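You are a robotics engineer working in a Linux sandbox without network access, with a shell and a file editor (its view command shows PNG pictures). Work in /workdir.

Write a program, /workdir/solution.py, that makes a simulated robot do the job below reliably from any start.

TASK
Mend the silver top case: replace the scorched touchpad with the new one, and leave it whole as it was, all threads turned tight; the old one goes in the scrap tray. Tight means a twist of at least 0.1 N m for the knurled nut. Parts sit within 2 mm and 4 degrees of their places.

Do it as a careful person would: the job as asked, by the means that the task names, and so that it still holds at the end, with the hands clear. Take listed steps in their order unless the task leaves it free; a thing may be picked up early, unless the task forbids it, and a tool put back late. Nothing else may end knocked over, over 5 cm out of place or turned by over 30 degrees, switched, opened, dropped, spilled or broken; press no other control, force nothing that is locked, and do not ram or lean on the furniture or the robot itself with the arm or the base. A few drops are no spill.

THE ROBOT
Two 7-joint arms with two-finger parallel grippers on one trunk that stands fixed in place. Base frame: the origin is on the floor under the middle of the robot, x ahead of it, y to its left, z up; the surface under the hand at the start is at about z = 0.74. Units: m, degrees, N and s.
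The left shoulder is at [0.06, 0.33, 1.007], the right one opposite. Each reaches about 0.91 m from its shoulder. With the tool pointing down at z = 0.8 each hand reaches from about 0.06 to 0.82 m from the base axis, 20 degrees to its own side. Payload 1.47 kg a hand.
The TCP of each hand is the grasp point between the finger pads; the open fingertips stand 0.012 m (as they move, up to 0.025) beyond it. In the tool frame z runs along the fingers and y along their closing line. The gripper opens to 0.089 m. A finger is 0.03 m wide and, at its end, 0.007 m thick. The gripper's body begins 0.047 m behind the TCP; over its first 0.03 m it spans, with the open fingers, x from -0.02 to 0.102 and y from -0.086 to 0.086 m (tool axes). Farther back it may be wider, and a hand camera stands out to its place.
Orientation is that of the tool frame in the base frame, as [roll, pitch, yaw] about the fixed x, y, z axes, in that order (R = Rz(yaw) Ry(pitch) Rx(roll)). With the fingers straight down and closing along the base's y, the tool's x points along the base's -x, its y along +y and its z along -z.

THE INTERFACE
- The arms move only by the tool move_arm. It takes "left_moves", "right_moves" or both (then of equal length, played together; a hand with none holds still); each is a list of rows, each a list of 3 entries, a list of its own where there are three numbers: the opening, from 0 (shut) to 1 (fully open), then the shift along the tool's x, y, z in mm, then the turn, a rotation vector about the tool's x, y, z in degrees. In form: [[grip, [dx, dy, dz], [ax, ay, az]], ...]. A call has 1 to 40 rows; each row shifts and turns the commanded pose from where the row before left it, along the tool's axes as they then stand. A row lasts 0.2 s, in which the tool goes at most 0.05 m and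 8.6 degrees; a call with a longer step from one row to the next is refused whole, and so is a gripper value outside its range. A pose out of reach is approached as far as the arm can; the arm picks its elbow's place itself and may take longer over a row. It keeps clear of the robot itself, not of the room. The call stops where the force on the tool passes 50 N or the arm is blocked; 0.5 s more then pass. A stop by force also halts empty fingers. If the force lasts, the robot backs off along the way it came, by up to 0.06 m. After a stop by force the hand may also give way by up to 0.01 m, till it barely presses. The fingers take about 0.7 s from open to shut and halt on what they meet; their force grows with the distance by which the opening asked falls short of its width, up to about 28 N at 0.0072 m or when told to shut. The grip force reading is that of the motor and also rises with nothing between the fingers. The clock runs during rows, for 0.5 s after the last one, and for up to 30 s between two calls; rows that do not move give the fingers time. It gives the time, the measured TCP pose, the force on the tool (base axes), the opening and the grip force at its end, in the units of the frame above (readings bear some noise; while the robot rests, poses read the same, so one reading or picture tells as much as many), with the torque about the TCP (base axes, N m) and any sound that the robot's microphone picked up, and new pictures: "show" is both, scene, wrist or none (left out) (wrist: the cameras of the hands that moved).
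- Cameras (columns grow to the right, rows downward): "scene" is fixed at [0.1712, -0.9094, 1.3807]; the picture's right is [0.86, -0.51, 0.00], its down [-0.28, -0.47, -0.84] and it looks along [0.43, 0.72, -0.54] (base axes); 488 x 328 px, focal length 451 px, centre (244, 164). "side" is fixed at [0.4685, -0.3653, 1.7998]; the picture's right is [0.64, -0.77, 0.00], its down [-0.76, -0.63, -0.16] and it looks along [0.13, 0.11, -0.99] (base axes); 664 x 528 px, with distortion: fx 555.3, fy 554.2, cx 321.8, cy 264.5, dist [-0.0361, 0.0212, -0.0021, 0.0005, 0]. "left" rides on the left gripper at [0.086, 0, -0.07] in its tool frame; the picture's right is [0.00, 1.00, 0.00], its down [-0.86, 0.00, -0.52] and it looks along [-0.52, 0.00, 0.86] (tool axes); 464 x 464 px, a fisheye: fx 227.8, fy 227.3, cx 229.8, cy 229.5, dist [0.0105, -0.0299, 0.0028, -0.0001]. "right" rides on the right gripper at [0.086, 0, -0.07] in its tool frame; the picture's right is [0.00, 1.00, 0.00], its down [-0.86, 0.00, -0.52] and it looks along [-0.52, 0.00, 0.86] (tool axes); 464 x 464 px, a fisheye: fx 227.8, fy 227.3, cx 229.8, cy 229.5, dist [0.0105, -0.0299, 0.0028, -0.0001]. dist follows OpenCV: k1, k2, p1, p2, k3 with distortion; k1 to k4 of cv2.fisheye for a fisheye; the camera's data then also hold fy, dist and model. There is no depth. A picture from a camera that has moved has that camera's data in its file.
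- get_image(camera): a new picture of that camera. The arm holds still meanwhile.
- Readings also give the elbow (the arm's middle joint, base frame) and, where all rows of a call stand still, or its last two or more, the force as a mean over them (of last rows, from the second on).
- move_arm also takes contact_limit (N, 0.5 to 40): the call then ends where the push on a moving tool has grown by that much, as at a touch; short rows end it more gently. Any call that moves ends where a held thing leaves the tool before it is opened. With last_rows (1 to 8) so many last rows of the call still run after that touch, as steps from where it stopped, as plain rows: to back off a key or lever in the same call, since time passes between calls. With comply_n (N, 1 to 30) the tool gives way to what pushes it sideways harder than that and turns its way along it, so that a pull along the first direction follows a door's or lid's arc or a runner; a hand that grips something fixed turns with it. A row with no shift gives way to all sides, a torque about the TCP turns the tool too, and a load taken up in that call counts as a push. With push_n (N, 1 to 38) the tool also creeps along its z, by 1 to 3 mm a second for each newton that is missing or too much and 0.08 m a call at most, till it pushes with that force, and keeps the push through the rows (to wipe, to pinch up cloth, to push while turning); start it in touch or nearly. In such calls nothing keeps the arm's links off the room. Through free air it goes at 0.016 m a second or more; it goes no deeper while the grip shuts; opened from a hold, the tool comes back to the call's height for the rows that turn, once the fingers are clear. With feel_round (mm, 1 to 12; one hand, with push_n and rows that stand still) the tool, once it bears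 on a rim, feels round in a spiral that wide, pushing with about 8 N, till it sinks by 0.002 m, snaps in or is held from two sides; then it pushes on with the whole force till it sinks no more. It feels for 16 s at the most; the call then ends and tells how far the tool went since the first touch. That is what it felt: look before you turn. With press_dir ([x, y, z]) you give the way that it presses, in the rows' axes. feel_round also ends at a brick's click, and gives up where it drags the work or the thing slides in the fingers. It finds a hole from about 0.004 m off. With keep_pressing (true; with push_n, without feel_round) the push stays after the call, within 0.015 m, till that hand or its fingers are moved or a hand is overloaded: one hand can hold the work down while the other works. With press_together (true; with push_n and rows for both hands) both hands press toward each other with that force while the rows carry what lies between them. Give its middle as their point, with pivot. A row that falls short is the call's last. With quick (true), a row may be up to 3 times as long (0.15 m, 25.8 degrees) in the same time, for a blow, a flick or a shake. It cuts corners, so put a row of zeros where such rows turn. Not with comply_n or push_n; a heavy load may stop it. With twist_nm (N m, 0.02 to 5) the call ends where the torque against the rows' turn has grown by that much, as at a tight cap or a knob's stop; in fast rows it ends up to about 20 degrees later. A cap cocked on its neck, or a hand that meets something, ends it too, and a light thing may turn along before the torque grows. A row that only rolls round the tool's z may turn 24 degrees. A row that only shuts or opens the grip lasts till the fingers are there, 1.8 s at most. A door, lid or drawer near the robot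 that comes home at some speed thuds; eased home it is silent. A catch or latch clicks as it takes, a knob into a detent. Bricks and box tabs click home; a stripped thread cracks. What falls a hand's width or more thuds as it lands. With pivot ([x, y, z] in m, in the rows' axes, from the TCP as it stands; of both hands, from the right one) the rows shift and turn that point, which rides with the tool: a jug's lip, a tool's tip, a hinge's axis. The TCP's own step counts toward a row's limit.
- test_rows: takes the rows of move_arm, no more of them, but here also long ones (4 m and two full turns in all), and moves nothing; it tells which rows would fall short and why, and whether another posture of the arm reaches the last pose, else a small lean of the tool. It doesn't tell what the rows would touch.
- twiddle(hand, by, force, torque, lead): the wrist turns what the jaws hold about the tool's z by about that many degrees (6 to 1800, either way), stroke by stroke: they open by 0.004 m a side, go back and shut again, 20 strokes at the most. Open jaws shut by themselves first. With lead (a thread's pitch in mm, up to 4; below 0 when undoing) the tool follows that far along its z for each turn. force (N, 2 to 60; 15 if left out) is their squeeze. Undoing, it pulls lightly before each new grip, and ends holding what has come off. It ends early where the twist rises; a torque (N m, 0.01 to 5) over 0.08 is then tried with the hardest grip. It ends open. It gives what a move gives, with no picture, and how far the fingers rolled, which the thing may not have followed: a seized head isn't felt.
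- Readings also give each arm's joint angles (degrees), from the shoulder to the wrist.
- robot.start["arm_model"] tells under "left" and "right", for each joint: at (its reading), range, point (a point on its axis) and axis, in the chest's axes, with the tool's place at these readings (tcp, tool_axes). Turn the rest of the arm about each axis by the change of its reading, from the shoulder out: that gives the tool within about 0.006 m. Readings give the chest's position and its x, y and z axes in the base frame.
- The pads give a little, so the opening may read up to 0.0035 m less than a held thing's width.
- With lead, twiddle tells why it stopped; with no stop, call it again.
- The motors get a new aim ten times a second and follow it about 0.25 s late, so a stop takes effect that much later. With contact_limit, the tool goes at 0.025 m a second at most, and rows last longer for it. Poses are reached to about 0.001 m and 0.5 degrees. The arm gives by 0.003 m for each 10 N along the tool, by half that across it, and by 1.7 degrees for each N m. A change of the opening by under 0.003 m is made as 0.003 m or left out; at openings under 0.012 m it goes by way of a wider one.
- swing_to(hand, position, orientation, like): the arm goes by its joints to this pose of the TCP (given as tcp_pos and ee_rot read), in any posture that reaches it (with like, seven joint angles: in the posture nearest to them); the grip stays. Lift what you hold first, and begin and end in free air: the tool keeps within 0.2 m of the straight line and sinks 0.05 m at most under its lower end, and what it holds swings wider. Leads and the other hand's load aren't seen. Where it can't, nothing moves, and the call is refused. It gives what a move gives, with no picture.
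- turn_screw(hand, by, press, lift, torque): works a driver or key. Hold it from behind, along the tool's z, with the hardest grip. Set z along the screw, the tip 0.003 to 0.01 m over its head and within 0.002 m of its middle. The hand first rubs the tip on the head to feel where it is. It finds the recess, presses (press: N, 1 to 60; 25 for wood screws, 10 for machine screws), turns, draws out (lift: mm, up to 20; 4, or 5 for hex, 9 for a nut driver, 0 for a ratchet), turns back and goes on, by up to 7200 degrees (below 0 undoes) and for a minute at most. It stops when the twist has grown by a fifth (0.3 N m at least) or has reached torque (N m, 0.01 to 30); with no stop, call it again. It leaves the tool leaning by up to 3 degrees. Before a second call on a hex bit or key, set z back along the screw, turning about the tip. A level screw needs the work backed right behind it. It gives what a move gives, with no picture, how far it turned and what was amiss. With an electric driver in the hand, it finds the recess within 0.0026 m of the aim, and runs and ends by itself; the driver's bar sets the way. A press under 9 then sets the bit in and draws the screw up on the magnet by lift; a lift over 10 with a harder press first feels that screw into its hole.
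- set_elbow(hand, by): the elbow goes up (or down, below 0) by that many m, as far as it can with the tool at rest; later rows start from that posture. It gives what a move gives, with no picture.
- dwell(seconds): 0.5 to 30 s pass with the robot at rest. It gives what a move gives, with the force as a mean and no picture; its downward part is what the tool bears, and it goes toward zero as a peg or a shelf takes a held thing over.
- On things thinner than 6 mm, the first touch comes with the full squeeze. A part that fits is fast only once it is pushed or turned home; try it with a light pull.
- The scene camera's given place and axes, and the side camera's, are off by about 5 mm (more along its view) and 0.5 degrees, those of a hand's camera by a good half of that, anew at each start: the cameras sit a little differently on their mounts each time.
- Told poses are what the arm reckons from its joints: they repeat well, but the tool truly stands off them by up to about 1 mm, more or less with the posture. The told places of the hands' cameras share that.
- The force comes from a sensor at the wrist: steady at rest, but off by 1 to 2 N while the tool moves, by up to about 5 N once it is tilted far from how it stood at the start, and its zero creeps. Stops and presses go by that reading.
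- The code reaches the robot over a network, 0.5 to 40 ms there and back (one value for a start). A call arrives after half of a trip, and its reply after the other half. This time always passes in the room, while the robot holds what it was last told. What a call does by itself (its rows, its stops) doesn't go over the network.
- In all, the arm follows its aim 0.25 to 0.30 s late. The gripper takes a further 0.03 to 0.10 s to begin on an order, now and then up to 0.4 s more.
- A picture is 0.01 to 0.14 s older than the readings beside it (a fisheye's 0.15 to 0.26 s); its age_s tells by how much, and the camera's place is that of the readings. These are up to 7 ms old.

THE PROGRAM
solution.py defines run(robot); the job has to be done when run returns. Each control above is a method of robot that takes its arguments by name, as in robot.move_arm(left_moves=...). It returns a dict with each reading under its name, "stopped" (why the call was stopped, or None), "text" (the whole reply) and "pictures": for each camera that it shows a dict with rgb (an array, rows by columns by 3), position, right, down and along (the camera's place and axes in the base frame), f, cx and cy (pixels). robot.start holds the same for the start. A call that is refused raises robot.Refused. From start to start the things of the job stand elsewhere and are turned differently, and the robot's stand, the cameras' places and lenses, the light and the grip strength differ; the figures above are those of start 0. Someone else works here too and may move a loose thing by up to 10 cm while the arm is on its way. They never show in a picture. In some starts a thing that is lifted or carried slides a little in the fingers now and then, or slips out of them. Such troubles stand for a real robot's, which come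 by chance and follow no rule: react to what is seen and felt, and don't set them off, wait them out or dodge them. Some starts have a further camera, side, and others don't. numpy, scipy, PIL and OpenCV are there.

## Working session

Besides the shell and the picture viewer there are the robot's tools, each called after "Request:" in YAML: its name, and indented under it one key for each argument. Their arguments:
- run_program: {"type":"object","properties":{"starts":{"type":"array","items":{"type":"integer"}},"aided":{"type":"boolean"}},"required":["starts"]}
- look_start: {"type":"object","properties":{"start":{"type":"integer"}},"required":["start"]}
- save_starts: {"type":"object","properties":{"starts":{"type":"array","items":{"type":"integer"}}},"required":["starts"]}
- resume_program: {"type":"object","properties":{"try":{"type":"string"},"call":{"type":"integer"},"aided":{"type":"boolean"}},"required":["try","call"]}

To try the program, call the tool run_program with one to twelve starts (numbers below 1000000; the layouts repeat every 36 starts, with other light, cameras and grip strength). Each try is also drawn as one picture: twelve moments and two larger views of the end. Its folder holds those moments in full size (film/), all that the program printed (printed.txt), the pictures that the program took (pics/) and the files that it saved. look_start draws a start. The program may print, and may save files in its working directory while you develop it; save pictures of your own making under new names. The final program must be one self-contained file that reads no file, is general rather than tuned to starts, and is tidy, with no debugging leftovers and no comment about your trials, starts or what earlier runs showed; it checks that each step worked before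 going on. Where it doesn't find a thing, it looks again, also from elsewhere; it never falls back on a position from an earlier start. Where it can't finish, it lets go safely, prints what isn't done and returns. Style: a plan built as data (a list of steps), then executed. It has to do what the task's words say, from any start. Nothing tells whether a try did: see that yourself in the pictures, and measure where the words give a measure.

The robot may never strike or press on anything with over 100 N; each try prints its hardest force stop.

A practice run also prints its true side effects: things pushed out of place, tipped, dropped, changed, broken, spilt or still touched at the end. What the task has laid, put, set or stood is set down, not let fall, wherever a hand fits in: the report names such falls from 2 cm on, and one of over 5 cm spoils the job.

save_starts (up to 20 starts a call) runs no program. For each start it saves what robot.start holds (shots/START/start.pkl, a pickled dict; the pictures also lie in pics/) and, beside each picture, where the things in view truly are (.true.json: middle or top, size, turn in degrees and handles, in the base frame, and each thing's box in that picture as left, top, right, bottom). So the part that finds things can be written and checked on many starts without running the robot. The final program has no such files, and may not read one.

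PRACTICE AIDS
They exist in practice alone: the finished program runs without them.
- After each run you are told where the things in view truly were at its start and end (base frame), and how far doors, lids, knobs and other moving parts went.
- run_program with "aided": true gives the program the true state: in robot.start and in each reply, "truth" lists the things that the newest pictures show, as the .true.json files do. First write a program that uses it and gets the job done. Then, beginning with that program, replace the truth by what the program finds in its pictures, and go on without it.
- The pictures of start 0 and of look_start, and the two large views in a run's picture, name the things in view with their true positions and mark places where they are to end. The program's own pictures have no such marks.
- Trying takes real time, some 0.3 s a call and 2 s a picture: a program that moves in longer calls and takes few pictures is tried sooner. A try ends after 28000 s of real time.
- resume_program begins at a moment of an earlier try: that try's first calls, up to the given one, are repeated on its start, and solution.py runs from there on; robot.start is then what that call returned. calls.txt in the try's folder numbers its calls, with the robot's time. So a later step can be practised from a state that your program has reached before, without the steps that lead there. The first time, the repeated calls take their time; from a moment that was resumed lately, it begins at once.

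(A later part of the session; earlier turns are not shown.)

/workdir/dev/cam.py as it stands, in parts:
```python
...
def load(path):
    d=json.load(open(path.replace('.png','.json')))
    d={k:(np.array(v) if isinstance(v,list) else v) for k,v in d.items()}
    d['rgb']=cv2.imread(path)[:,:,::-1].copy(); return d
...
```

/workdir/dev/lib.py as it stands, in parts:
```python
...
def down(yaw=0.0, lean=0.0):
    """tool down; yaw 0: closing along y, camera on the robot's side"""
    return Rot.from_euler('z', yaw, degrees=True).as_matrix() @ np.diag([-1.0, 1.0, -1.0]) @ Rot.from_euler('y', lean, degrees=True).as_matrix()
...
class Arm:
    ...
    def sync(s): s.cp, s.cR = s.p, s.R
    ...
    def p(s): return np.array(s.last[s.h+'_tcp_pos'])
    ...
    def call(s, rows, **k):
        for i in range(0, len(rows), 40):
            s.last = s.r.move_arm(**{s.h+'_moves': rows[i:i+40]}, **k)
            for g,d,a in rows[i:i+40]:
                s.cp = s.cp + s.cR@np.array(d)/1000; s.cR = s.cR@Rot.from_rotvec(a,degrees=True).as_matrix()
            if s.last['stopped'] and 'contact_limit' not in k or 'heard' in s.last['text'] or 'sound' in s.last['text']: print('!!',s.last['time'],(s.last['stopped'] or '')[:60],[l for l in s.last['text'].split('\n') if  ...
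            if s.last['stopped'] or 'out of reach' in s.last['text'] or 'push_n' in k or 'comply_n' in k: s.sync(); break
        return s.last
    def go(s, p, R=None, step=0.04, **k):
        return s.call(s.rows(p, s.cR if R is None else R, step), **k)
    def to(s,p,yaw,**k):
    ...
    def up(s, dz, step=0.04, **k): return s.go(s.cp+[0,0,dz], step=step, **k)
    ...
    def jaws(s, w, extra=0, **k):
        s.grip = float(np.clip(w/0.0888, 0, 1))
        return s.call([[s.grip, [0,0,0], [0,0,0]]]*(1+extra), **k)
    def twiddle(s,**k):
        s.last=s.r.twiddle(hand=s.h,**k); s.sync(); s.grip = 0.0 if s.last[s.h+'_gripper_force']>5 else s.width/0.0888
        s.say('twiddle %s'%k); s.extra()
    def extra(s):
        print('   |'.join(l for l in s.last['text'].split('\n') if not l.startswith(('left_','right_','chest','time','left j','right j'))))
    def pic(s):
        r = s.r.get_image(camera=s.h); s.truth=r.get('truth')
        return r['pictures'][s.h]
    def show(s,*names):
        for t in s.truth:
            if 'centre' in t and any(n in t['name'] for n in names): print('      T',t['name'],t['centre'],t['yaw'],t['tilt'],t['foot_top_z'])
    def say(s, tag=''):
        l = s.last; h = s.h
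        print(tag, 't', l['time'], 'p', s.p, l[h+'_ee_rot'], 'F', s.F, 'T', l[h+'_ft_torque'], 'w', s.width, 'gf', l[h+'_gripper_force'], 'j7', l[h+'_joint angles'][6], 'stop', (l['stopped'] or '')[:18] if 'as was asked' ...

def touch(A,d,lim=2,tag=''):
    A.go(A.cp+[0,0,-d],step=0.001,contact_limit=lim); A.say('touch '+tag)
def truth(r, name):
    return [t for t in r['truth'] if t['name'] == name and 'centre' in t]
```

```bash
cd /workdir; tail -5 runs/012_start4/calls.txt; cat > dev/showlog.sh <<'EOF'
D=${1:-$(ls -d /workdir/runs/* | tail -1)}
grep -v '^   fine\|^$' $D/log.txt | sed 's/silver top//; s/touchpad//; s/knurled//; s/\[0.744, 0.759\]//; s/ j7 [-0-9.]*//; s/ stop $//; s/stop stopped in row/row/' | tr -s ' ' | cut -c1-330 | awk '/^ T/{printf " %s", $0; next}{printf "\n%s",$0}'
EOF
cat > solution.py <<'EOF'
import sys; sys.path.insert(0,'/workdir/dev')
from lib import *
def feel(A,r,n,tag=''):
    A.call([[A.grip,[0,0,0],[0,0,0]]]*2,push_n=n,feel_round=r); A.say('  feel '+tag); A.extra()
def run(robot):
    A = Arm(robot,'right')
    B=np.array([0.604,-0.3,0])
    p0=B+[0.027,0,0.783]
    A.go(p0)
    for d in [(1.5,0,0),(0,-1.5,0),(1,1,1),(-1,-1,-1),(0,0,1.6),(0,0,0)]:
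        A.go(p0+np.array([d[0],d[1],0])/1000,down(-90+d[2])); touch(A,0.010,2,str(d)); 
        if A.p[2]>0.777: feel(A,3,8)
        A.pic(); A.show('new','case'); 
        A.go(np.r_[A.cp[:2],0.783])
    touch(A,0.012,3)
    if A.p[2]>0.777: feel(A,3,8)
    A.jaws(0.026); A.up(0.03); A.pic(); A.show('new','case')
    b=np.array([0.464,-0.329,0.743+0.0252])
    A.go(b+[0,0,0.03],down(-90)); A.jaws(0.032); A.go(b,contact_limit=3); A.jaws(0,2); A.up(0.03); A.pic(); A.show('bracket')
    p0=B+[0,-0.0285,0.792]
    A.go(p0+[0,0,0.004]); A.pic(); A.show('bracket')
    for d in [(0,0,0),(1.2,0,0),(0,-1.5,0),(1,1,1),(0,0,-1),(-2,1,0),(0,0,0)]:
        A.go(p0+np.array([d[0],d[1],0])/1000,down(-90+d[2])); touch(A,0.016,2,str(d)); A.pic(); A.show('bracket','case')
        if A.p[2]>0.7805: feel(A,3,8); A.pic(); A.show('bracket','case')
        A.go(np.r_[A.cp[:2],0.792],step=0.004)
    touch(A,0.016,3)
    if A.p[2]>0.7805: feel(A,3,8)
    A.jaws(0.030); A.up(0.03); A.pic(); A.show('bracket','case')
    n=np.array([0.519,-0.37,0.7425+0.0252])
    A.go(n+[0,0,0.03],down(-90)); A.go(n,contact_limit=3); A.jaws(0,2); A.up(0.028); A.pic(); A.show('nut')
    p0=B+[0,-0.07,0.793]
    A.go(p0+[0,0,0.002]); A.pic(); A.show('nut')
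    for d in [(2.5,0,0),(0,-1.5,0),(1,0,0),(0,0,0)]:
        A.go(p0+np.array([d[0],d[1],0])/1000,down(-90+d[2])); touch(A,0.016,2,str(d)); A.pic(); A.show('nut')
        feel(A,3,8); A.pic(); A.show('nut')
        A.go(np.r_[A.cp[:2],0.793],step=0.002,contact_limit=5); A.say('up')
    touch(A,0.016,2); feel(A,3,8)
    for i in range(5):
        A.twiddle(by=1080,lead=0.8,force=20,torque=0.16); A.pic(); A.show('nut')
        if A.last['stopped']: break
EOF
```

```text
186 552.5 s move_arm
187 555.7 s move_arm
188 556.7 s move_arm
189 557.4 s move_arm
190 557.5 s get_image
```

Request:
resume_program:
  try: "012_start4"
  call: 187
  aided: true

```text
start 4: the program ran to its end; ended at 1006 s after 126 calls; force stops 0; side effects: none; picture: runs/013_start4/film.png
truly, at the start (base frame, m): new touchpad middle [0.491, -0.52, 0.746], turned -108.0 degrees; touchpad bracket middle [0.604, -0.3, 0.756], turned -90.0 degrees; knurled nut middle [0.604, -0.23, 0.758], turned -90.0 degrees; knurled nut middle [0.604, -0.37, 0.758], turned -90.0 degrees; scorched touchpad middle [0.62, -0.3, 0.753], turned -90.0 degrees; scrap tray top [0.74, 0.01, 0.744], turned -90.0 degrees; scrap tray middle [0.74, 0.01, 0.752], turned -90.0 degrees; silver top case middle [0.69, -0.3, 0.752], turned -90.0 degrees; pink foam rest middle [0.615, -0.575, 0.745], turned -90.0 degrees
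truly, at the end (base frame, m): new touchpad middle [0.618, -0.292, 0.755], turned -81.0 degrees; touchpad bracket middle [0.604, -0.3, 0.758], turned -90.0 degrees; knurled nut middle [0.519, -0.229, 0.745], turned -93.0 degrees; knurled nut middle [0.603, -0.37, 0.758], turned 0.0 degrees; scorched touchpad middle [0.735, 0.011, 0.75], turned -90.0 degrees; scrap tray top [0.74, 0.01, 0.744], turned -90.0 degrees; silver top case middle [0.689, -0.3, 0.752], turned -90.0 degrees; pink foam rest middle [0.615, -0.575, 0.745], turned -90.0 degrees; touchpad leaflet middle [0.952, -0.243, 0.873], turned -88.0 degrees; scrap tray middle [0.74, 0.01, 0.752], turned -90.0 degrees
```

```bash
cd /workdir; bash dev/showlog.sh | sed 's/ T \[[^]]*\]//; s/T nut \[0.519, -0.2[^]]*\][^]]*\]//; s/w 0.0[0-9]* gf [0-9.]*//'
```

```text
touch (1.5, 0, 0) t 559.0 p [ 0.6325 -0.3002 0.7789] [-179.9, 0.1, 90.2] F [-0.9 0.4 -0.5]  row 6 (
!! 569.8 stopped in row 2 (right hand): it sank and bears again, or i []
 feel t 569.8 p [ 0.6298 -0.2999 0.7758] [179.2, -1.0, 89.1] F [ 0.7 0.7 -0.3]  row 2 (right hand): it sank and bears again, or is held from two sides; the commanded pose is now the measured one
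the right tool went since the first touch: [-0.0028, 0.0003, -0.0029] |stopped in row 2 (right hand): it sank and bears again, or is held from two sides; the commanded pose is now the measured one  T new [0.619, -0.3, 0.753] -90.0 0 [0.747, 0.759]  T case [0.689, -0.3, 0.752] -90.0 0 
touch (0, -1.5, 0) t 573.4 p [ 0.6309 -0.3015 0.7783] [179.8, -0.1, 90.0] F [-0.6 0.2 -0.7]  row 7 (
!! 583.5 stopped in row 2 (right hand): it sank and bears again, or i []
 feel t 583.5 p [ 0.6292 -0.3002 0.7763] [178.9, -1.2, 90.1] F [0.2 0.4 0. ]  row 2 (right hand): it sank and bears again, or is held from two sides; the commanded pose is now the measured one
the right tool went since the first touch: [-0.0022, 0.0011, -0.0017] |stopped in row 2 (right hand): it sank and bears again, or is held from two sides; the commanded pose is now the measured one  T new [0.619, -0.301, 0.753] -90.0 1 [0.747, 0.76]  T case [0.689, -0.3, 0.752] -90.0 0 
touch (1, 1, 1) t 587.1 p [ 0.6317 -0.299 0.7785] [-179.8, -0.1, 90.8] F [-0.7 0.2 -0.3]  row 7 (
 feel t 604.3 p [ 0.6301 -0.2992 0.7755] [179.6, -1.0, 90.9] F [5.6 0. 6.4] 
the right tool went since the first touch: [-0.002, -0.0002, -0.0022]  T new [0.62, -0.3, 0.753] -89.0 0 [0.747, 0.759]  T case [0.69, -0.3, 0.752] -90.0 0 
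touch (-1, -1, -1) t 606.9 p [ 0.6251 -0.2998 0.7779] [-179.4, -0.7, 89.2] F [-0.3 0.5 -0.1]  row 2 (
 feel t 624.1 p [ 0.624 -0.3028 0.7771] [-179.5, -0.1, 84.8] F [1. 0.6 7.9] 
the right tool went since the first touch: [-0.0013, -0.0031, -0.0008]  T new [0.613, -0.303, 0.755] -95.0 3 [0.748, 0.763]  T case [0.69, -0.301, 0.752] -90.0 0 
touch (0, 0, 1.6) t 626.8 p [ 0.6232 -0.3006 0.7772] [-178.8, -0.3, 91.0] F [-0.8 0.4 0. ]  row 3 (
 feel t 644.0 p [ 0.6242 -0.2971 0.7766] [-178.8, -0.2, 90.8] F [-2.1 -3.8 8.1] 
the right tool went since the first touch: [0.0008, 0.0035, -0.0002]  T new [0.613, -0.298, 0.755] -89.0 4 [0.747, 0.763]  T case [0.69, -0.3, 0.752] -90.0 0 
touch (0, 0, 0) t 646.7 p [ 0.6252 -0.2957 0.7772] [-179.0, -0.4, 91.5] F [-1.1 -0.2 -0.7]  row 3 (
 feel t 654.2 p [ 0.6228 -0.2871 0.777 ] [-179.3, -0.7, 95.4] F [-0.5 1. 6.1] 
the right tool went since the first touch: [-0.0023, 0.0083, 0.0002]  T new [0.612, -0.289, 0.755] -84.0 3 [0.747, 0.763]  T case [0.69, -0.299, 0.752] -90.0 0 
touch t 656.2 p [ 0.6209 -0.2877 0.7772] [-178.8, -0.6, 95.4] F [ 0.1 0. -0.2]  row 3 (
 feel t 673.4 p [ 0.6216 -0.2909 0.7773] [-179.3, -0.5, 96.2] F [2.3 1.1 6.8] 
the right tool went since the first touch: [0.0, -0.0034, 0.0002]  T new [0.609, -0.293, 0.755] -83.0 3 [0.747, 0.764]  T case [0.689, -0.301, 0.752] -90.0 0   T bracket [0.46, -0.3, 0.775] -91.0 0 [0.769, 0.78]  T bracket [0.604, -0.3, 0.775] -91.0 1 [0.77, 0.781]
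touch (0, 0, 0) t 687.2 p [ 0.6031 -0.3279 0.7866] [180.0, 0.3, 89.8] F [-0.1 0.3 -0.3]  row 9 (  T bracket [0.604, -0.301, 0.767] -90.0 0 [0.761, 0.772]  T case [0.689, -0.301, 0.752] -90.0 0 
!! 692.5 stopped in row 2 (right hand): it sank and bears again, or i []
 feel t 692.5 p [ 0.6033 -0.3274 0.7771] [180.0, -1.3, 90.4] F [ 0.4 0. -0.5]  row 2 (right hand): it sank and bears again, or is held from two sides; the commanded pose is now the measured one
the right tool went since the first touch: [-0.0018, 0.0001, -0.009] |stopped in row 2 (right hand): it sank and bears again, or is held from two sides; the commanded pose is now the measured one  T bracket [0.603, -0.3, 0.758] -90.0 1 [0.75, 0.765]  T case [0.689, -0.3, 0.752] -90.0 0 
touch (1.2, 0, 0) t 697.0 p [ 0.6052 -0.3282 0.7861] [-180.0, -0.2, 90.0] F [-0.3 -0.1 -0.6]  row 9 (  T bracket [0.605, -0.301, 0.766] -90.0 0 [0.76, 0.772]  T case [0.689, -0.3, 0.752] -90.0 0 
!! 704.8 stopped in row 2 (right hand): it sank and bears again, or i []
 feel t 704.8 p [ 0.6031 -0.3282 0.7771] [179.8, -1.0, 90.3] F [-0.2 0.6 0.6]  row 2 (right hand): it sank and bears again, or is held from two sides; the commanded pose is now the measured one
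the right tool went since the first touch: [-0.0039, -0.0003, -0.0085] |stopped in row 2 (right hand): it sank and bears again, or is held from two sides; the commanded pose is now the measured one  T bracket [0.603, -0.301, 0.758] -90.0 2 [0.75, 0.765]  T case [0.689, -0.3, 0.752] -90.0 0 
touch (0, -1.5, 0) t 709.5 p [ 0.6047 -0.3299 0.785 ] [179.7, 0.1, 89.8] F [-0.2 -0.1 -0.1]  row 10   T bracket [0.605, -0.303, 0.765] -90.0 0 [0.759, 0.771]  T case [0.689, -0.3, 0.752] -90.0 0 
!! 714.9 stopped in row 2 (right hand): it sank and bears again, or i []
 feel t 714.9 p [ 0.6029 -0.327 0.7769] [180.0, -1.2, 90.2] F [-0.1 0.4 0.3]  row 2 (right hand): it sank and bears again, or is held from two sides; the commanded pose is now the measured one
the right tool went since the first touch: [-0.002, 0.0026, -0.0078] |stopped in row 2 (right hand): it sank and bears again, or is held from two sides; the commanded pose is now the measured one  T bracket [0.603, -0.299, 0.758] -90.0 1 [0.75, 0.765]  T case [0.689, -0.299, 0.752] -90.0 0 
touch (1, 1, 1) t 719.9 p [ 0.6058 -0.3272 0.7848] [-180.0, 0.0, 91.2] F [-0.3 -0.1 -0.2]  row 11   T bracket [0.605, -0.3, 0.765] -89.0 0 [0.759, 0.771]  T case [0.689, -0.299, 0.752] -90.0 0 
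 feel t 726.9 p [ 0.603 -0.3341 0.7845] [179.4, -0.2, 91.0] F [ 0.9 -2.4 7.8] 
the right tool went since the first touch: [-0.0036, -0.0069, 0.0]  T bracket [0.603, -0.307, 0.765] -89.0 0 [0.759, 0.77]  T case [0.691, -0.301, 0.752] -90.0 0 
touch (0, 0, -1) t 730.0 p [ 0.6014 -0.3259 0.7852] [-179.5, 0.1, 89.2] F [ 0. -0.2 0.3]  row 4 (  T bracket [0.602, -0.299, 0.765] -91.0 1 [0.759, 0.771]  T case [0.691, -0.301, 0.752] -90.0 0 
!! 735.8 stopped in row 2 (right hand): it sank and bears again, or i []
 feel t 735.8 p [ 0.6034 -0.329 0.7767] [-179.6, -1.1, 90.0] F [0. 0.8 0.6]  row 2 (right hand): it sank and bears again, or is held from two sides; the commanded pose is now the measured one
the right tool went since the first touch: [0.0023, -0.0027, -0.0078] |stopped in row 2 (right hand): it sank and bears again, or is held from two sides; the commanded pose is now the measured one  T bracket [0.604, -0.301, 0.758] -90.0 2 [0.75, 0.765]  T case [0.689, -0.301, 0.752] -90.0 0 
touch (-2, 1, 0) t 742.0 p [ 0.6026 -0.3271 0.7781] [179.9, -0.1, 90.1] F [-0.1 0.1 0.1]  row 17   T bracket [0.603, -0.3, 0.759] -90.0 0 [0.753, 0.764]  T case [0.689, -0.301, 0.752] -90.0 0 
touch (0, 0, 0) t 747.0 p [ 0.604 -0.3285 0.7847] [179.9, 0.0, 90.1] F [-0.3 0.1 -0.9]  row 12   T bracket [0.604, -0.301, 0.765] -90.0 0 [0.759, 0.771]  T case [0.689, -0.301, 0.752] -90.0 0 
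 feel t 764.6 p [ 0.602 -0.326 0.777] [179.2, -0.6, 90.6] F [ 8.5 -5.5 5.5] 
the right tool went since the first touch: [-0.0024, 0.0023, -0.0002]  T bracket [0.602, -0.299, 0.758] -90.0 2 [0.75, 0.765]  T case [0.689, -0.299, 0.752] -90.0 0 
touch t 767.7 p [ 0.6013 -0.3257 0.784 ] [179.0, 0.3, 90.3] F [ 1.2 0.3 -0.3]  row 5 (
 feel t 785.4 p [ 0.6032 -0.3263 0.7784] [-178.4, -1.5, 90.3] F [ 2.7 -1.1 -2. ] 
the right tool went since the first touch: [0.0011, -0.0006, -0.0004]  T bracket [0.603, -0.299, 0.758] -90.0 2 [0.75, 0.765]  T case [0.689, -0.299, 0.752] -90.0 0     T nut [0.518, -0.37, 0.773] -90.0 0 [0.768, 0.779]  T nut [0.519, -0.229, 0.745] -93.0 0 [0.74, 0.751]  T nut [0.604, -0.369, 0.773] -90.0 0 [0.767, 0.779]
touch (2.5, 0, 0) t 796.9 p [ 0.606 -0.3696 0.7876] [-179.8, 0.0, 90.3] F [ 0.2 0.2 -0.1]  row 10     T nut [0.606, -0.369, 0.765] -90.0 0 [0.759, 0.771]
!! 811.0 stopped in row 2 (right hand): it sank and bears again, or i []
 feel t 811.0 p [ 0.6044 -0.3697 0.7846] [-179.4, 0.7, 90.1] F [-1.2 0.2 0.6]  row 2 (right hand): it sank and bears again, or is held from two sides; the commanded pose is now the measured one
the right tool went since the first touch: [-0.0022, -0.0001, -0.003] |stopped in row 2 (right hand): it sank and bears again, or is held from two sides; the commanded pose is now the measured one    T nut [0.604, -0.37, 0.763] -95.0 0 [0.757, 0.768]
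up t 812.6 p [ 0.6046 -0.3697 0.7925] [-179.6, 0.7, 90.1] F [ 0. 0.2 -0.5] 
touch (0, -1.5, 0) t 816.2 p [ 0.6042 -0.3713 0.7845] [179.8, -0.2, 90.0] F [ 0.2 0.6 -0.3]  row 11     T nut [0.604, -0.371, 0.763] -97.0 0 [0.757, 0.768]
!! 823.1 stopped in row 2 (right hand): it sank and bears again, or i []
 feel t 823.1 p [ 0.6026 -0.3713 0.7839] [178.7, 0.1, 89.9] F [ 0.6 0.3 -0.2]  row 2 (right hand): it sank and bears again, or is held from two sides; the commanded pose is now the measured one
the right tool went since the first touch: [-0.0016, 0.0, -0.0005] |stopped in row 2 (right hand): it sank and bears again, or is held from two sides; the commanded pose is now the measured one    T nut [0.603, -0.371, 0.763] -99.0 0 [0.757, 0.768]
up t 824.3 p [ 0.6027 -0.3713 0.7839] [178.8, 0.1, 89.9] F [ 0.4 0.5 -0.6]  row 3 (
touch (1, 0, 0) t 828.0 p [ 0.6044 -0.3703 0.7841] [179.9, 0.0, 89.9] F [-1.2 0.2 -0.9]  row 12     T nut [0.605, -0.369, 0.763] -100.0 0 [0.757, 0.768]
 feel t 845.2 p [ 0.6035 -0.3704 0.7826] [-179.5, -0.2, 88.6] F [ 3.7 -1.9 2.4] 
the right tool went since the first touch: [-0.0011, 0.0, -0.0016]    T nut [0.603, -0.369, 0.763] -106.0 0 [0.757, 0.768]
up t 846.4 p [ 0.6035 -0.3705 0.7826] [-179.6, -0.5, 88.4] F [ 0.6 -0.1 -0.7]  row 3 (
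touch (0, 0, 0) t 850.6 p [ 0.6041 -0.3703 0.7825] [-180.0, -0.1, 90.0] F [-0.5 -0.2 -0.4]  row 15     T nut [0.604, -0.37, 0.763] -105.0 0 [0.757, 0.768]
!! 857.5 stopped in row 2 (right hand): it sank and bears again, or i []
 feel t 857.5 p [ 0.6027 -0.3708 0.7822] [178.9, -0.2, 90.3] F [ 0.7 0.1 -0.3]  row 2 (right hand): it sank and bears again, or is held from two sides; the commanded pose is now the measured one
the right tool went since the first touch: [-0.0015, -0.0005, -0.0004] |stopped in row 2 (right hand): it sank and bears again, or is held from two sides; the commanded pose is now the measured one    T nut [0.603, -0.37, 0.763] -105.0 0 [0.757, 0.768]
up t 858.6 p [ 0.6028 -0.3706 0.7822] [179.0, -0.2, 90.3] F [ 0.6 0.4 -0.8]  row 3 (
touch t 859.7 p [ 0.6028 -0.3706 0.7822] [179.0, -0.2, 90.3] F [ 0.3 0.3 -0.4]  row 3 (
 feel t 876.9 p [ 0.6044 -0.37 0.781 ] [180.0, 0.6, 90.0] F [-2.6 -1.4 7.3] 
the right tool went since the first touch: [0.0012, 0.0007, -0.0012]
twiddle {'by': 1080, 'lead': 0.8, 'force': 20, 'torque': 0.16} t 937.5 p [ 0.6036 -0.3695 0.7788] [179.4, -1.4, -90.8] F [ 0.2 0. -0.6] 
fingers rolled: 1080.0 |strokes: 7    T nut [0.604, -0.369, 0.76] -106.0 0 [0.755, 0.766]
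twiddle {'by': 1080, 'lead': 0.8, 'force': 20, 'torque': 0.16} t 1005.8 p [ 0.6033 -0.37 0.7785] [179.5, -1.6, -106.6] F [ 0.2 0. -0.1]  stop the twist at the wrist rose to the torque asked for
fingers rolled: 949.0 |strokes: 8 |stopped: the twist at the wrist rose to the torque asked for    T nut [0.603, -0.37, 0.758] 0.0 0 [0.753, 0.764]
```

```bash
cd /workdir; python3 - <<'EOF'
s=open('dev/lib.py').read()
s=s.replace("""    def pic(s):
        r = s.r.get_image(camera=s.h); s.truth=r.get('truth')
""","""    def pic(s,tag=''):
        s.last=s.r.dwell(seconds=0.5)
        r = s.r.get_image(camera=s.h); s.truth=r.get('truth')
        import pickle; s.n=getattr(s,'n',0)+1
        pickle.dump(dict(pic=r['pictures'][s.h],p=s.p,R=s.R,w=s.width,truth=s.truth),open('v%02d_%s.pkl'%(s.n,tag),'wb'))
""")
open('dev/lib.py','w').write(s)
EOF
cat > solution.py <<'EOF'
import sys; sys.path.insert(0,'/workdir/dev')
from lib import *
Z=[0,0,0]
def roll(A,deg,**k):
    n=math.ceil(abs(deg)/24); return A.call([[A.grip,Z,[0,0,deg/n]]]*n,**k)
def j7(A): return A.last['right_joint angles'][6]
def run(robot):
    A = Arm(robot,'right'); L = Arm(robot,'left'); L.go([0.35,0.25,1.05])
    B=np.array(truth(robot.start,'touchpad bracket')[0]['centre'])*[1,1,0]
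    A.to([0.45,-0.38,1.0],-90); A.pic('over'); A.to([0.45,-0.38,1.0],-180);  A.pic('over')
    for off,y in [((0.04,0,0.795),0),((0,-0.03,0.795),-90),((-0.02,0,0.795),-180),((0,0.03,0.795),-270)]:
        A.to(B+off,y); A.pic('cal')
    t=truth(robot.start,'new touchpad')[0]; c=np.array(t['centre'])
    A.up(0.04); A.to(c+[-0.02,0.03,0.12],-90); A.pic('new'); A.to(c+[0,-0.04,0.06],-90); A.pic('new'); A.to(c+[-0.03,0,0.06],-180); A.pic('new')
    A.to(B+[0,-0.07,0.82],-90); A.jaws(0)
    if B[0]<0.52:
      for q in [(0,-0.07),(0.008,-0.115),(0.03,-0.072),(0.09,-0.029),(-0.033,-0.1),(0,0)]:
        A.go(B+[*q,0.795]); touch(A,0.03,2,str(q)); A.go(B+[*q,0.795])
    for dy in (-0.07,0.07):
        n=B+[0,dy,0.7815]
        A.to(n+[0,0,0.02],-90); A.jaws(0.025); A.pic('nut')
        roll(A,150-j7(A)); A.sync(); A.go(n,down(A.yaw),contact_limit=5); A.say('at')
        for i in range(10):
            A.jaws(0); A.say('shut'); roll(A,-300); A.say('turned')
            if i>=6:
                z=A.cp.copy(); A.go(z+[0,0,0.006],step=0.001,contact_limit=4); A.say('pull')
                if not A.last['stopped']: break
                A.go(z)
            A.jaws(0.025); A.up(0.00066); roll(A,300)
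        A.up(0.002); A.pic('heldnut'); A.show('nut')
        A.to(B+[0.008,dy/0.07*0.115,0.789],-90); touch(A,0.02); A.pic('heldnut'); 
        A.jaws(0.028); A.up(0.03); A.pic('nut'); A.show('nut','case')
    b=B+[0,-0.029,0.7542+0.0252]
    A.to(b+[0,0,0.02],-90); A.jaws(0.03); A.pic('br')
    A.go(b,contact_limit=3); A.jaws(0); A.say('grip')
    A.up(0.013,step=0.004); A.pic('heldbr'); A.show('bracket')
    A.go(A.cp+[0.05,0,0]); A.pic('heldbr'); A.go(A.cp+[0.045,0,0]); touch(A,0.02); A.pic('heldbr'); A.show('bracket')
    A.jaws(0.032); A.up(0.03); A.pic('br'); A.show('bracket')
    c=B+[0.027,0,0.7525+0.025]
    A.go(c+[0,-0.03,0.02],down(-90)); A.jaws(0.026); A.pic('old')
    A.go(c+[0,0,0.012]); A.go(c,contact_limit=3); A.jaws(0); A.say('grip'); A.pic('heldold')
    A.up(0.01); A.pic('heldold'); A.show('scorched')
    A.up(0.015); A.go(A.cp+[0.03,-0.05,0]); A.pic('heldold')
EOF
```

```text
(no output)
```

Request:
run_program:
  starts: [2,8,12,13]
  aided: true

```text
start 2: the program ran to its end; ended at 301 s after 203 calls; force stops 0; side effects: tp old is still touched; picture: runs/014_start2/film.png
truly, at the start (base frame, m): new touchpad middle [0.438, -0.545, 0.753], turned -53.0 degrees; touchpad bracket middle [0.504, -0.25, 0.756], turned -90.0 degrees; knurled nut middle [0.504, -0.18, 0.758], turned -90.0 degrees; knurled nut middle [0.504, -0.32, 0.758], turned -90.0 degrees; scorched touchpad middle [0.52, -0.25, 0.753], turned -90.0 degrees; scrap tray top [0.64, 0.06, 0.744], turned -90.0 degrees; scrap tray middle [0.64, 0.06, 0.752], turned -90.0 degrees; pink foam rest middle [0.475, -0.545, 0.745], turned -65.0 degrees; silver top case middle [0.59, -0.25, 0.752], turned -90.0 degrees
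truly, at the end (base frame, m): new touchpad middle [0.438, -0.545, 0.753], turned -53.0 degrees; touchpad bracket middle [0.598, -0.251, 0.755], turned -90.0 degrees; knurled nut middle [0.511, -0.136, 0.752], turned 75.0 degrees; knurled nut middle [0.511, -0.366, 0.752], turned 98.0 degrees; scorched touchpad middle [0.55, -0.3, 0.778], turned -90.0 degrees; scrap tray top [0.64, 0.06, 0.744], turned -90.0 degrees; silver top case middle [0.589, -0.25, 0.752], turned -90.0 degrees; pink foam rest middle [0.475, -0.545, 0.745], turned -65.0 degrees; touchpad leaflet middle [0.851, -0.304, 0.873], turned -91.0 degrees; scrap tray middle [0.64, 0.06, 0.752], turned -90.0 degrees

start 8: the program ran to its end; ended at 264 s after 180 calls; force stops 2, the hardest at 64 N; side effects: none; picture: runs/014_start8/film.png
truly, at the start (base frame, m): new touchpad middle [0.495, -0.626, 0.746], turned -5.0 degrees; touchpad bracket middle [0.604, -0.35, 0.756], turned -90.0 degrees; knurled nut middle [0.604, -0.28, 0.758], turned -90.0 degrees; knurled nut middle [0.604, -0.42, 0.758], turned -90.0 degrees; scorched touchpad middle [0.62, -0.35, 0.753], turned -90.0 degrees; scrap tray top [0.74, -0.04, 0.744], turned -90.0 degrees; pink foam rest middle [0.615, -0.625, 0.745], turned -90.0 degrees; silver top case middle [0.69, -0.35, 0.752], turned -90.0 degrees
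truly, at the end (base frame, m): new touchpad middle [0.495, -0.626, 0.746], turned -5.0 degrees; touchpad bracket middle [0.605, -0.351, 0.756], turned -90.0 degrees; knurled nut middle [0.605, -0.281, 0.762], turned 100.0 degrees; knurled nut middle [0.613, -0.465, 0.752], turned 78.0 degrees; scorched touchpad middle [0.621, -0.35, 0.753], turned -90.0 degrees; scrap tray top [0.74, -0.04, 0.744], turned -90.0 degrees; silver top case middle [0.691, -0.351, 0.752], turned -90.0 degrees; pink foam rest middle [0.615, -0.625, 0.745], turned -90.0 degrees; touchpad leaflet middle [0.952, -0.296, 0.873], turned -93.0 degrees; scrap tray middle [0.74, -0.04, 0.752], turned -90.0 degrees

start 12: the program ran to its end; ended at 307 s after 203 calls; force stops 0; side effects: tp old is still touched; picture: runs/014_start12/film.png
truly, at the start (base frame, m): new touchpad middle [0.514, -0.477, 0.753], turned 174.0 degrees; touchpad bracket middle [0.504, -0.25, 0.756], turned -90.0 degrees; knurled nut middle [0.504, -0.18, 0.758], turned -90.0 degrees; knurled nut middle [0.504, -0.32, 0.758], turned -90.0 degrees; scorched touchpad middle [0.52, -0.25, 0.753], turned -90.0 degrees; scrap tray top [0.64, 0.06, 0.744], turned -90.0 degrees; scrap tray middle [0.64, 0.06, 0.752], turned -90.0 degrees; pink foam rest middle [0.48, -0.526, 0.745], turned -94.0 degrees; silver top case middle [0.59, -0.25, 0.752], turned -90.0 degrees
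truly, at the end (base frame, m): new touchpad middle [0.514, -0.477, 0.753], turned 174.0 degrees; touchpad bracket middle [0.599, -0.25, 0.755], turned -90.0 degrees; knurled nut middle [0.512, -0.134, 0.752], turned 75.0 degrees; knurled nut middle [0.512, -0.364, 0.752], turned 94.0 degrees; scorched touchpad middle [0.55, -0.299, 0.778], turned -90.0 degrees; scrap tray top [0.64, 0.06, 0.744], turned -90.0 degrees; silver top case middle [0.59, -0.25, 0.752], turned -90.0 degrees; pink foam rest middle [0.48, -0.526, 0.745], turned -94.0 degrees; touchpad leaflet middle [0.868, -0.347, 0.873], turned -91.0 degrees; scrap tray middle [0.64, 0.06, 0.752], turned -90.0 degrees

start 13: the program ran to its end; ended at 270 s after 185 calls; force stops 0; side effects: tp old is still touched; picture: runs/014_start13/film.png
truly, at the start (base frame, m): new touchpad middle [0.433, -0.517, 0.751], turned -74.0 degrees; touchpad bracket middle [0.554, -0.3, 0.756], turned -90.0 degrees; knurled nut middle [0.554, -0.23, 0.758], turned -90.0 degrees; knurled nut middle [0.554, -0.37, 0.758], turned -90.0 degrees; scorched touchpad middle [0.57, -0.3, 0.753], turned -90.0 degrees; scrap tray top [0.69, 0.01, 0.744], turned -90.0 degrees; scrap tray middle [0.69, 0.01, 0.752], turned -90.0 degrees; pink foam rest middle [0.485, -0.571, 0.745], turned -120.0 degrees; silver top case middle [0.64, -0.3, 0.752], turned -90.0 degrees
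truly, at the end (base frame, m): new touchpad middle [0.433, -0.517, 0.751], turned -74.0 degrees; touchpad bracket middle [0.649, -0.299, 0.755], turned -90.0 degrees; knurled nut middle [0.562, -0.183, 0.752], turned 76.0 degrees; knurled nut middle [0.562, -0.414, 0.752], turned 105.0 degrees; scorched touchpad middle [0.6, -0.349, 0.778], turned -90.0 degrees; scrap tray top [0.69, 0.01, 0.744], turned -90.0 degrees; silver top case middle [0.64, -0.299, 0.752], turned -90.0 degrees; pink foam rest middle [0.485, -0.571, 0.745], turned -120.0 degrees; touchpad leaflet middle [0.907, -0.29, 0.873], turned -87.0 degrees; scrap tray middle [0.69, 0.01, 0.752], turned -90.0 degrees
```

```bash
cd /workdir; ls runs/014_start2 | tr '\n' ' '; bash dev/showlog.sh runs/014_start2 | sed 's/w 0.0[0-9]* gf [0-9.]*//' | awk 'NR<22 || (NR>24 && !/^shut/ && !/^turned/)' | cut -c1-260; grep -h '!!' runs/014*/log.txt
```

```text
calls.txt film film.png log.txt pics printed.txt solution.py v01_over.pkl v02_over.pkl v03_cal.pkl v04_cal.pkl v05_cal.pkl v06_cal.pkl v07_new.pkl v08_new.pkl v09_new.pkl v10_nut.pkl v11_heldnut.pkl v12_heldnut.pkl v13_nut.pkl v14_nut.pkl v15_heldnut.pkl v16_heldnut.pkl v17_nut.pkl v18_br.pkl v19_heldbr.pkl v20_heldbr.pkl v21_heldbr.pkl v22_br.pkl v23_old.pkl v24_heldold.pkl v25_heldold.pkl v26_heldold.pkl 
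touch (0, -0.07) t 56.6 p [ 0.5039 -0.3204 0.7885] [-180.0, 0.1, 89.9] F [-0.1 0. 0.1] T [0.01, -0.03, 0.0]  row 11 
touch (0.008, -0.115) t 63.8 p [ 0.5125 -0.3654 0.7718] [-180.0, 0.1, 89.9] F [ 0.1 -0.2 0.2] T [0.03, 0.02, -0.01]  row 25 
touch (0.03, -0.072) t 71.3 p [ 0.5336 -0.3218 0.7718] [-180.0, 0.1, 89.9] F [-0.4 0. 0.4] T [0.01, -0.04, 0.0]  row 26 
touch (0.09, -0.029) t 78.4 p [ 0.5941 -0.2786 0.7747] [-180.0, 0.1, 89.9] F [-0.4 -0.5 0.8] T [0.07, -0.01, 0.0]  row 23 
touch (-0.033, -0.1) t 85.0 p [ 0.4708 -0.3506 0.7768] [180.0, 0.1, 89.9] F [ 0.1 -0.1 0.4] T [0.02, 0.0, 0.0]  row 20 
touch (0, 0) t 91.3 p [ 0.5043 -0.2501 0.7779] [180.0, 0.1, 89.9] F [ 0. -0.1 0.6] T [0.01, 0.02, 0.0]  row 19 
at t 99.3 p [ 0.503 -0.3196 0.7808] [179.9, 0.0, -153.7] F [-0.2 0.1 0.3] T [-0.03, -0.02, 0.01] 
shut t 100.2 p [ 0.503 -0.3196 0.7809] [179.9, 0.0, -153.7] F [-0.1 0. 0.4] T [-0.02, -0.01, 0.0] 
turned t 103.3 p [ 0.5034 -0.3193 0.7816] [179.9, -0.1, 146.4] F [-0.1 -0.7 0.3] T [0.01, 0.03, 0.02] 
shut t 109.1 p [ 0.5036 -0.3195 0.7823] [-179.8, 0.1, -153.6] F [ 0.1 -0.4 0.4] T [0.03, -0.04, -0.01] 
turned t 112.3 p [ 0.5036 -0.3189 0.7829] [-179.9, 0.1, 146.4] F [-0.6 -0.9 3. ] T [0.01, 0.03, -0.01] 
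shut t 118.2 p [ 0.5036 -0.3191 0.7827] [179.9, -0.3, -153.7] F [-0.8 0.1 0. ] T [0.03, -0.01, -0.01] 
turned t 121.3 p [ 0.5035 -0.3188 0.7835] [-179.8, 0.1, 146.4] F [-1. -0.5 2.8] T [0.0, 0.01, 0.02] 
shut t 127.1 p [ 0.5042 -0.3191 0.7835] [179.9, 0.0, -153.9] F [ 1.2 -1. 0.3] T [0.06, 0.0, -0.02] 
turned t 130.2 p [ 0.5042 -0.3192 0.7841] [180.0, 0.1, 146.3] F [-0.9 -0.4 2.5] T [0.01, -0.02, 0.01] 
shut t 136.0 p [ 0.5036 -0.3191 0.7845] [-179.8, 0.0, -153.8] F [-0.3 0.2 0.1] T [0.04, -0.04, -0.02] 
turned t 139.2 p [ 0.5036 -0.3188 0.785 ] [-180.0, 0.1, 146.4] F [-0.7 -0.1 2.9] T [-0.01, 0.03, -0.02] 
shut t 144.9 p [ 0.5035 -0.3191 0.7853] [-180.0, -0.4, -153.9] F [-0.8 0. 1. ] T [0.0, 0.0, -0.01] 
turned t 148.3 p [ 0.5036 -0.3189 0.7864] [180.0, -0.1, 146.8] F [ 0.1 -1. 3. ] T [-0.01, 0.01, -0.02] 
shut t 154.1 p [ 0.5038 -0.3193 0.7861] [179.8, -0.1, -153.7] F [-0.1 -0.5 0.1] T [-0.01, -0.02, -0.01] 
pull t 170.3 p [ 0.5045 -0.3199 0.7928] [-180.0, 0.1, 146.1] F [ 0. 0. -0.1] T [-0.01, -0.01, 0.0]   T nut [0.504, -0.18, 0.758] -90.0 0 [0.753, 0.764]  T nut [0.504, -0.32, 0.77] 154.0 0 [0.765, 0.776]
touch t 177.9 p [ 0.5124 -0.3649 0.7767] [-179.9, -0.1, 89.8] F [-0.2 -0.3 0.4] T [0.04, -0.05, 0.01]  row 16   T nut [0.504, -0.18, 0.758] -90.0 0 [0.753, 0.764]  T nut [0.512, -0.365, 0.752] 98.0 0 [0.747, 0.758]  T case [0.59, -0.25, 0.752] -90.0 0 
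at t 189.3 p [ 0.5035 -0.1798 0.7816] [-179.6, 0.2, -131.1] F [-0.2 -0.4 0.4] T [0.06, -0.03, 0.0] 
pull t 248.9 p [ 0.504 -0.1797 0.7864] [179.9, 0.2, 168.5] F [ 0.6 -1. 0. ] T [0.06, -0.04, 0.0]  row 5 (
pull t 260.5 p [ 0.504 -0.1803 0.7925] [179.8, 0.3, 168.6] F [-0.3 -0.2 -0.3] T [0.03, -0.06, 0.01]   T nut [0.504, -0.18, 0.771] 153.0 0 [0.765, 0.776]  T nut [0.511, -0.366, 0.752] 98.0 0 [0.747, 0.758]
touch t 268.4 p [ 0.5127 -0.1356 0.7764] [180.0, 0.0, 90.3] F [-0.1 -0.1 0.2] T [0.01, -0.05, 0.01]  row 16   T nut [0.512, -0.136, 0.752] 75.0 0 [0.747, 0.758]  T nut [0.511, -0.366, 0.752] 98.0 0 [0.747, 0.758]  T case [0.59, -0.25, 0.752] -90.0 0 
grip t 278.1 p [ 0.5032 -0.2789 0.7796] [-180.0, -0.1, 89.9] F [ 0.7 -0.5 0.5] T [0.06, -0.09, 0.01]   T bracket [0.502, -0.251, 0.769] -90.0 1 [0.764, 0.774]
touch t 283.8 p [ 0.5982 -0.2787 0.7927] [-180.0, -0.1, 89.9] F [-0.2 -0.3 0.2] T [0.04, -0.04, 0.0]  row 1 (right hand): the held thing left the tool; the commanded pose is now the measured one  T bracket [0.598, -0.251, 0.755] -90.0 0 [0.75, 0.76]  T bracket
grip t 295.1 p [ 0.5307 -0.2497 0.7776] [179.9, -0.1, 89.9] F [-0.3 -0.3 0.1] T [0.06, -0.09, 0.0]   T scorched [0.519, -0.25, 0.763] -90.0 0 [0.757, 0.769]
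!! 225.6 stopped in row 11 (right hand): the held thing left the tool []
!! 243.6 stopped in row 2 (right hand): the force on the tool passed  []
!! 245.6 stopped in row 2 (right hand): the force on the tool passed  []
```

```bash
cd /workdir; bash dev/showlog.sh runs/014_start8 | tail -16 | cut -c1-250; python3 - <<'EOF'
import pickle,cv2,numpy as np,glob
ims=[]
for s,fs in [(2,['v01','v08','v11','v13','v19','v22','v25']),(12,['v03','v08','v26']),(13,['v05','v09'])]:
    for f in fs:
        v=pickle.load(open(glob.glob(f'runs/014_start{s}/{f}*')[0],'rb')); ims.append(v['pic']['rgb'][30:400,:,::-1])
cv2.imwrite('/tmp/a.png',np.vstack([np.hstack(ims[i:i+4]) for i in (0,4,8)]))
EOF
```

```text
shut t 188.4 p [ 0.6038 -0.2799 0.7833] [-179.9, 0.1, -128.7] F [-1.1 -0.8 0.5] T [0.02, 0.02, -0.03] w 0.0176 gf 28.2
turned t 191.5 p [ 0.6041 -0.28 0.784 ] [-179.9, 0.3, 171.6] F [-0.7 -0.1 1.4] T [0.05, 0.08, -0.03] w 0.0176 gf 27.8
shut t 197.5 p [ 0.6037 -0.2797 0.7848] [-179.7, -0.2, -129.0] F [0.1 0.5 0.3] T [0.07, -0.03, -0.02] w 0.0176 gf 28.2
turned t 200.7 p [ 0.6038 -0.28 0.7852] [-180.0, 0.1, 171.6] F [-1.8 0. 2.6] T [-0.02, 0.08, -0.02] w 0.0176 gf 27.8
shut t 206.6 p [ 0.604 -0.28 0.7852] [-179.9, 0.0, -129.0] F [-0.1 -0.7 0.5] T [0.05, 0.02, -0.03] w 0.0176 gf 27.7
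turned t 209.8 p [ 0.6044 -0.2795 0.7856] [-179.9, 0.1, 171.4] F [-1.2 -0.5 2.5] T [-0.01, 0.0, -0.02] w 0.0176 gf 29.0
shut t 215.8 p [ 0.6039 -0.2799 0.7856] [-179.8, 0.0, -128.8] F [ 0.1 -0.1 0. ] T [0.0, 0.0, -0.01] w 0.0176 gf 27.5
turned t 218.9 p [ 0.6037 -0.2804 0.786 ] [-179.9, 0.3, 171.4] F [-1.1 0.1 2.3] T [0.07, 0.07, -0.01] w 0.0176 gf 28.1
pull t 220.9 p [ 0.6037 -0.28 0.7906] [-179.9, 0.2, 171.3] F [ 0.3 -0.4 -3.3] T [0.09, 0.1, -0.01] w 0.0176 gf 27.7  T nut [0.604, -0.28, 0.769] -145.0 2 [0.763, 0.775]  T nut [0.612, -0.465, 0.759] 79.0 2 [0.753, 0.764]
!! 225.6 stopped in row 11 (right hand): the held thing left the tool []
touch t 230.3 p [ 0.6116 -0.2352 0.7717] [179.9, 0.3, 90.5] F [ 0.4 -0.1 0.5] T [0.03, 0.06, -0.01] w 0.0 gf 21.7 row 21   T nut [0.604, -0.28, 0.762] 100.0 0 [0.757, 0.768]  T nut [0.613, -0.464, 0.752] 78.0 0 [0.747, 0.758]  T case [0.69, -0.35, 0.
grip t 239.7 p [ 0.6038 -0.379 0.7794] [179.9, 0.2, 89.7] F [ 0.2 -0.1 0.3] T [0.03, 0.04, -0.02] w 0.0221 gf 27.6  T bracket [0.604, -0.35, 0.769] -90.0 0 [0.763, 0.774]
!! 243.6 stopped in row 2 (right hand): the force on the tool passed []
!! 245.6 stopped in row 2 (right hand): the force on the tool passed []
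touch t 246.6 p [ 0.6099 -0.3806 0.7803] [-170.3, -0.9, 90.0] F [-3.1 -0.1 -1.2] T [-0.05, 0.15, 0.0] w 0.0221 gf 28.0 row 3 (  T bracket [0.606, -0.351, 0.758] -90.0 8 [0.75, 0.766]  T bracket [0.605, -0.351, 0.756] -90.0 0 [0.751, 0.761]
grip t 258.5 p [ 0.6327 -0.3488 0.7863] [179.9, 0.5, 90.0] F [ 0.2 -0.3 0.2] T [0.06, 0.04, -0.01] w 0.0 gf 22.5  T scorched [0.621, -0.35, 0.753] -90.0 0 [0.747, 0.759]
```

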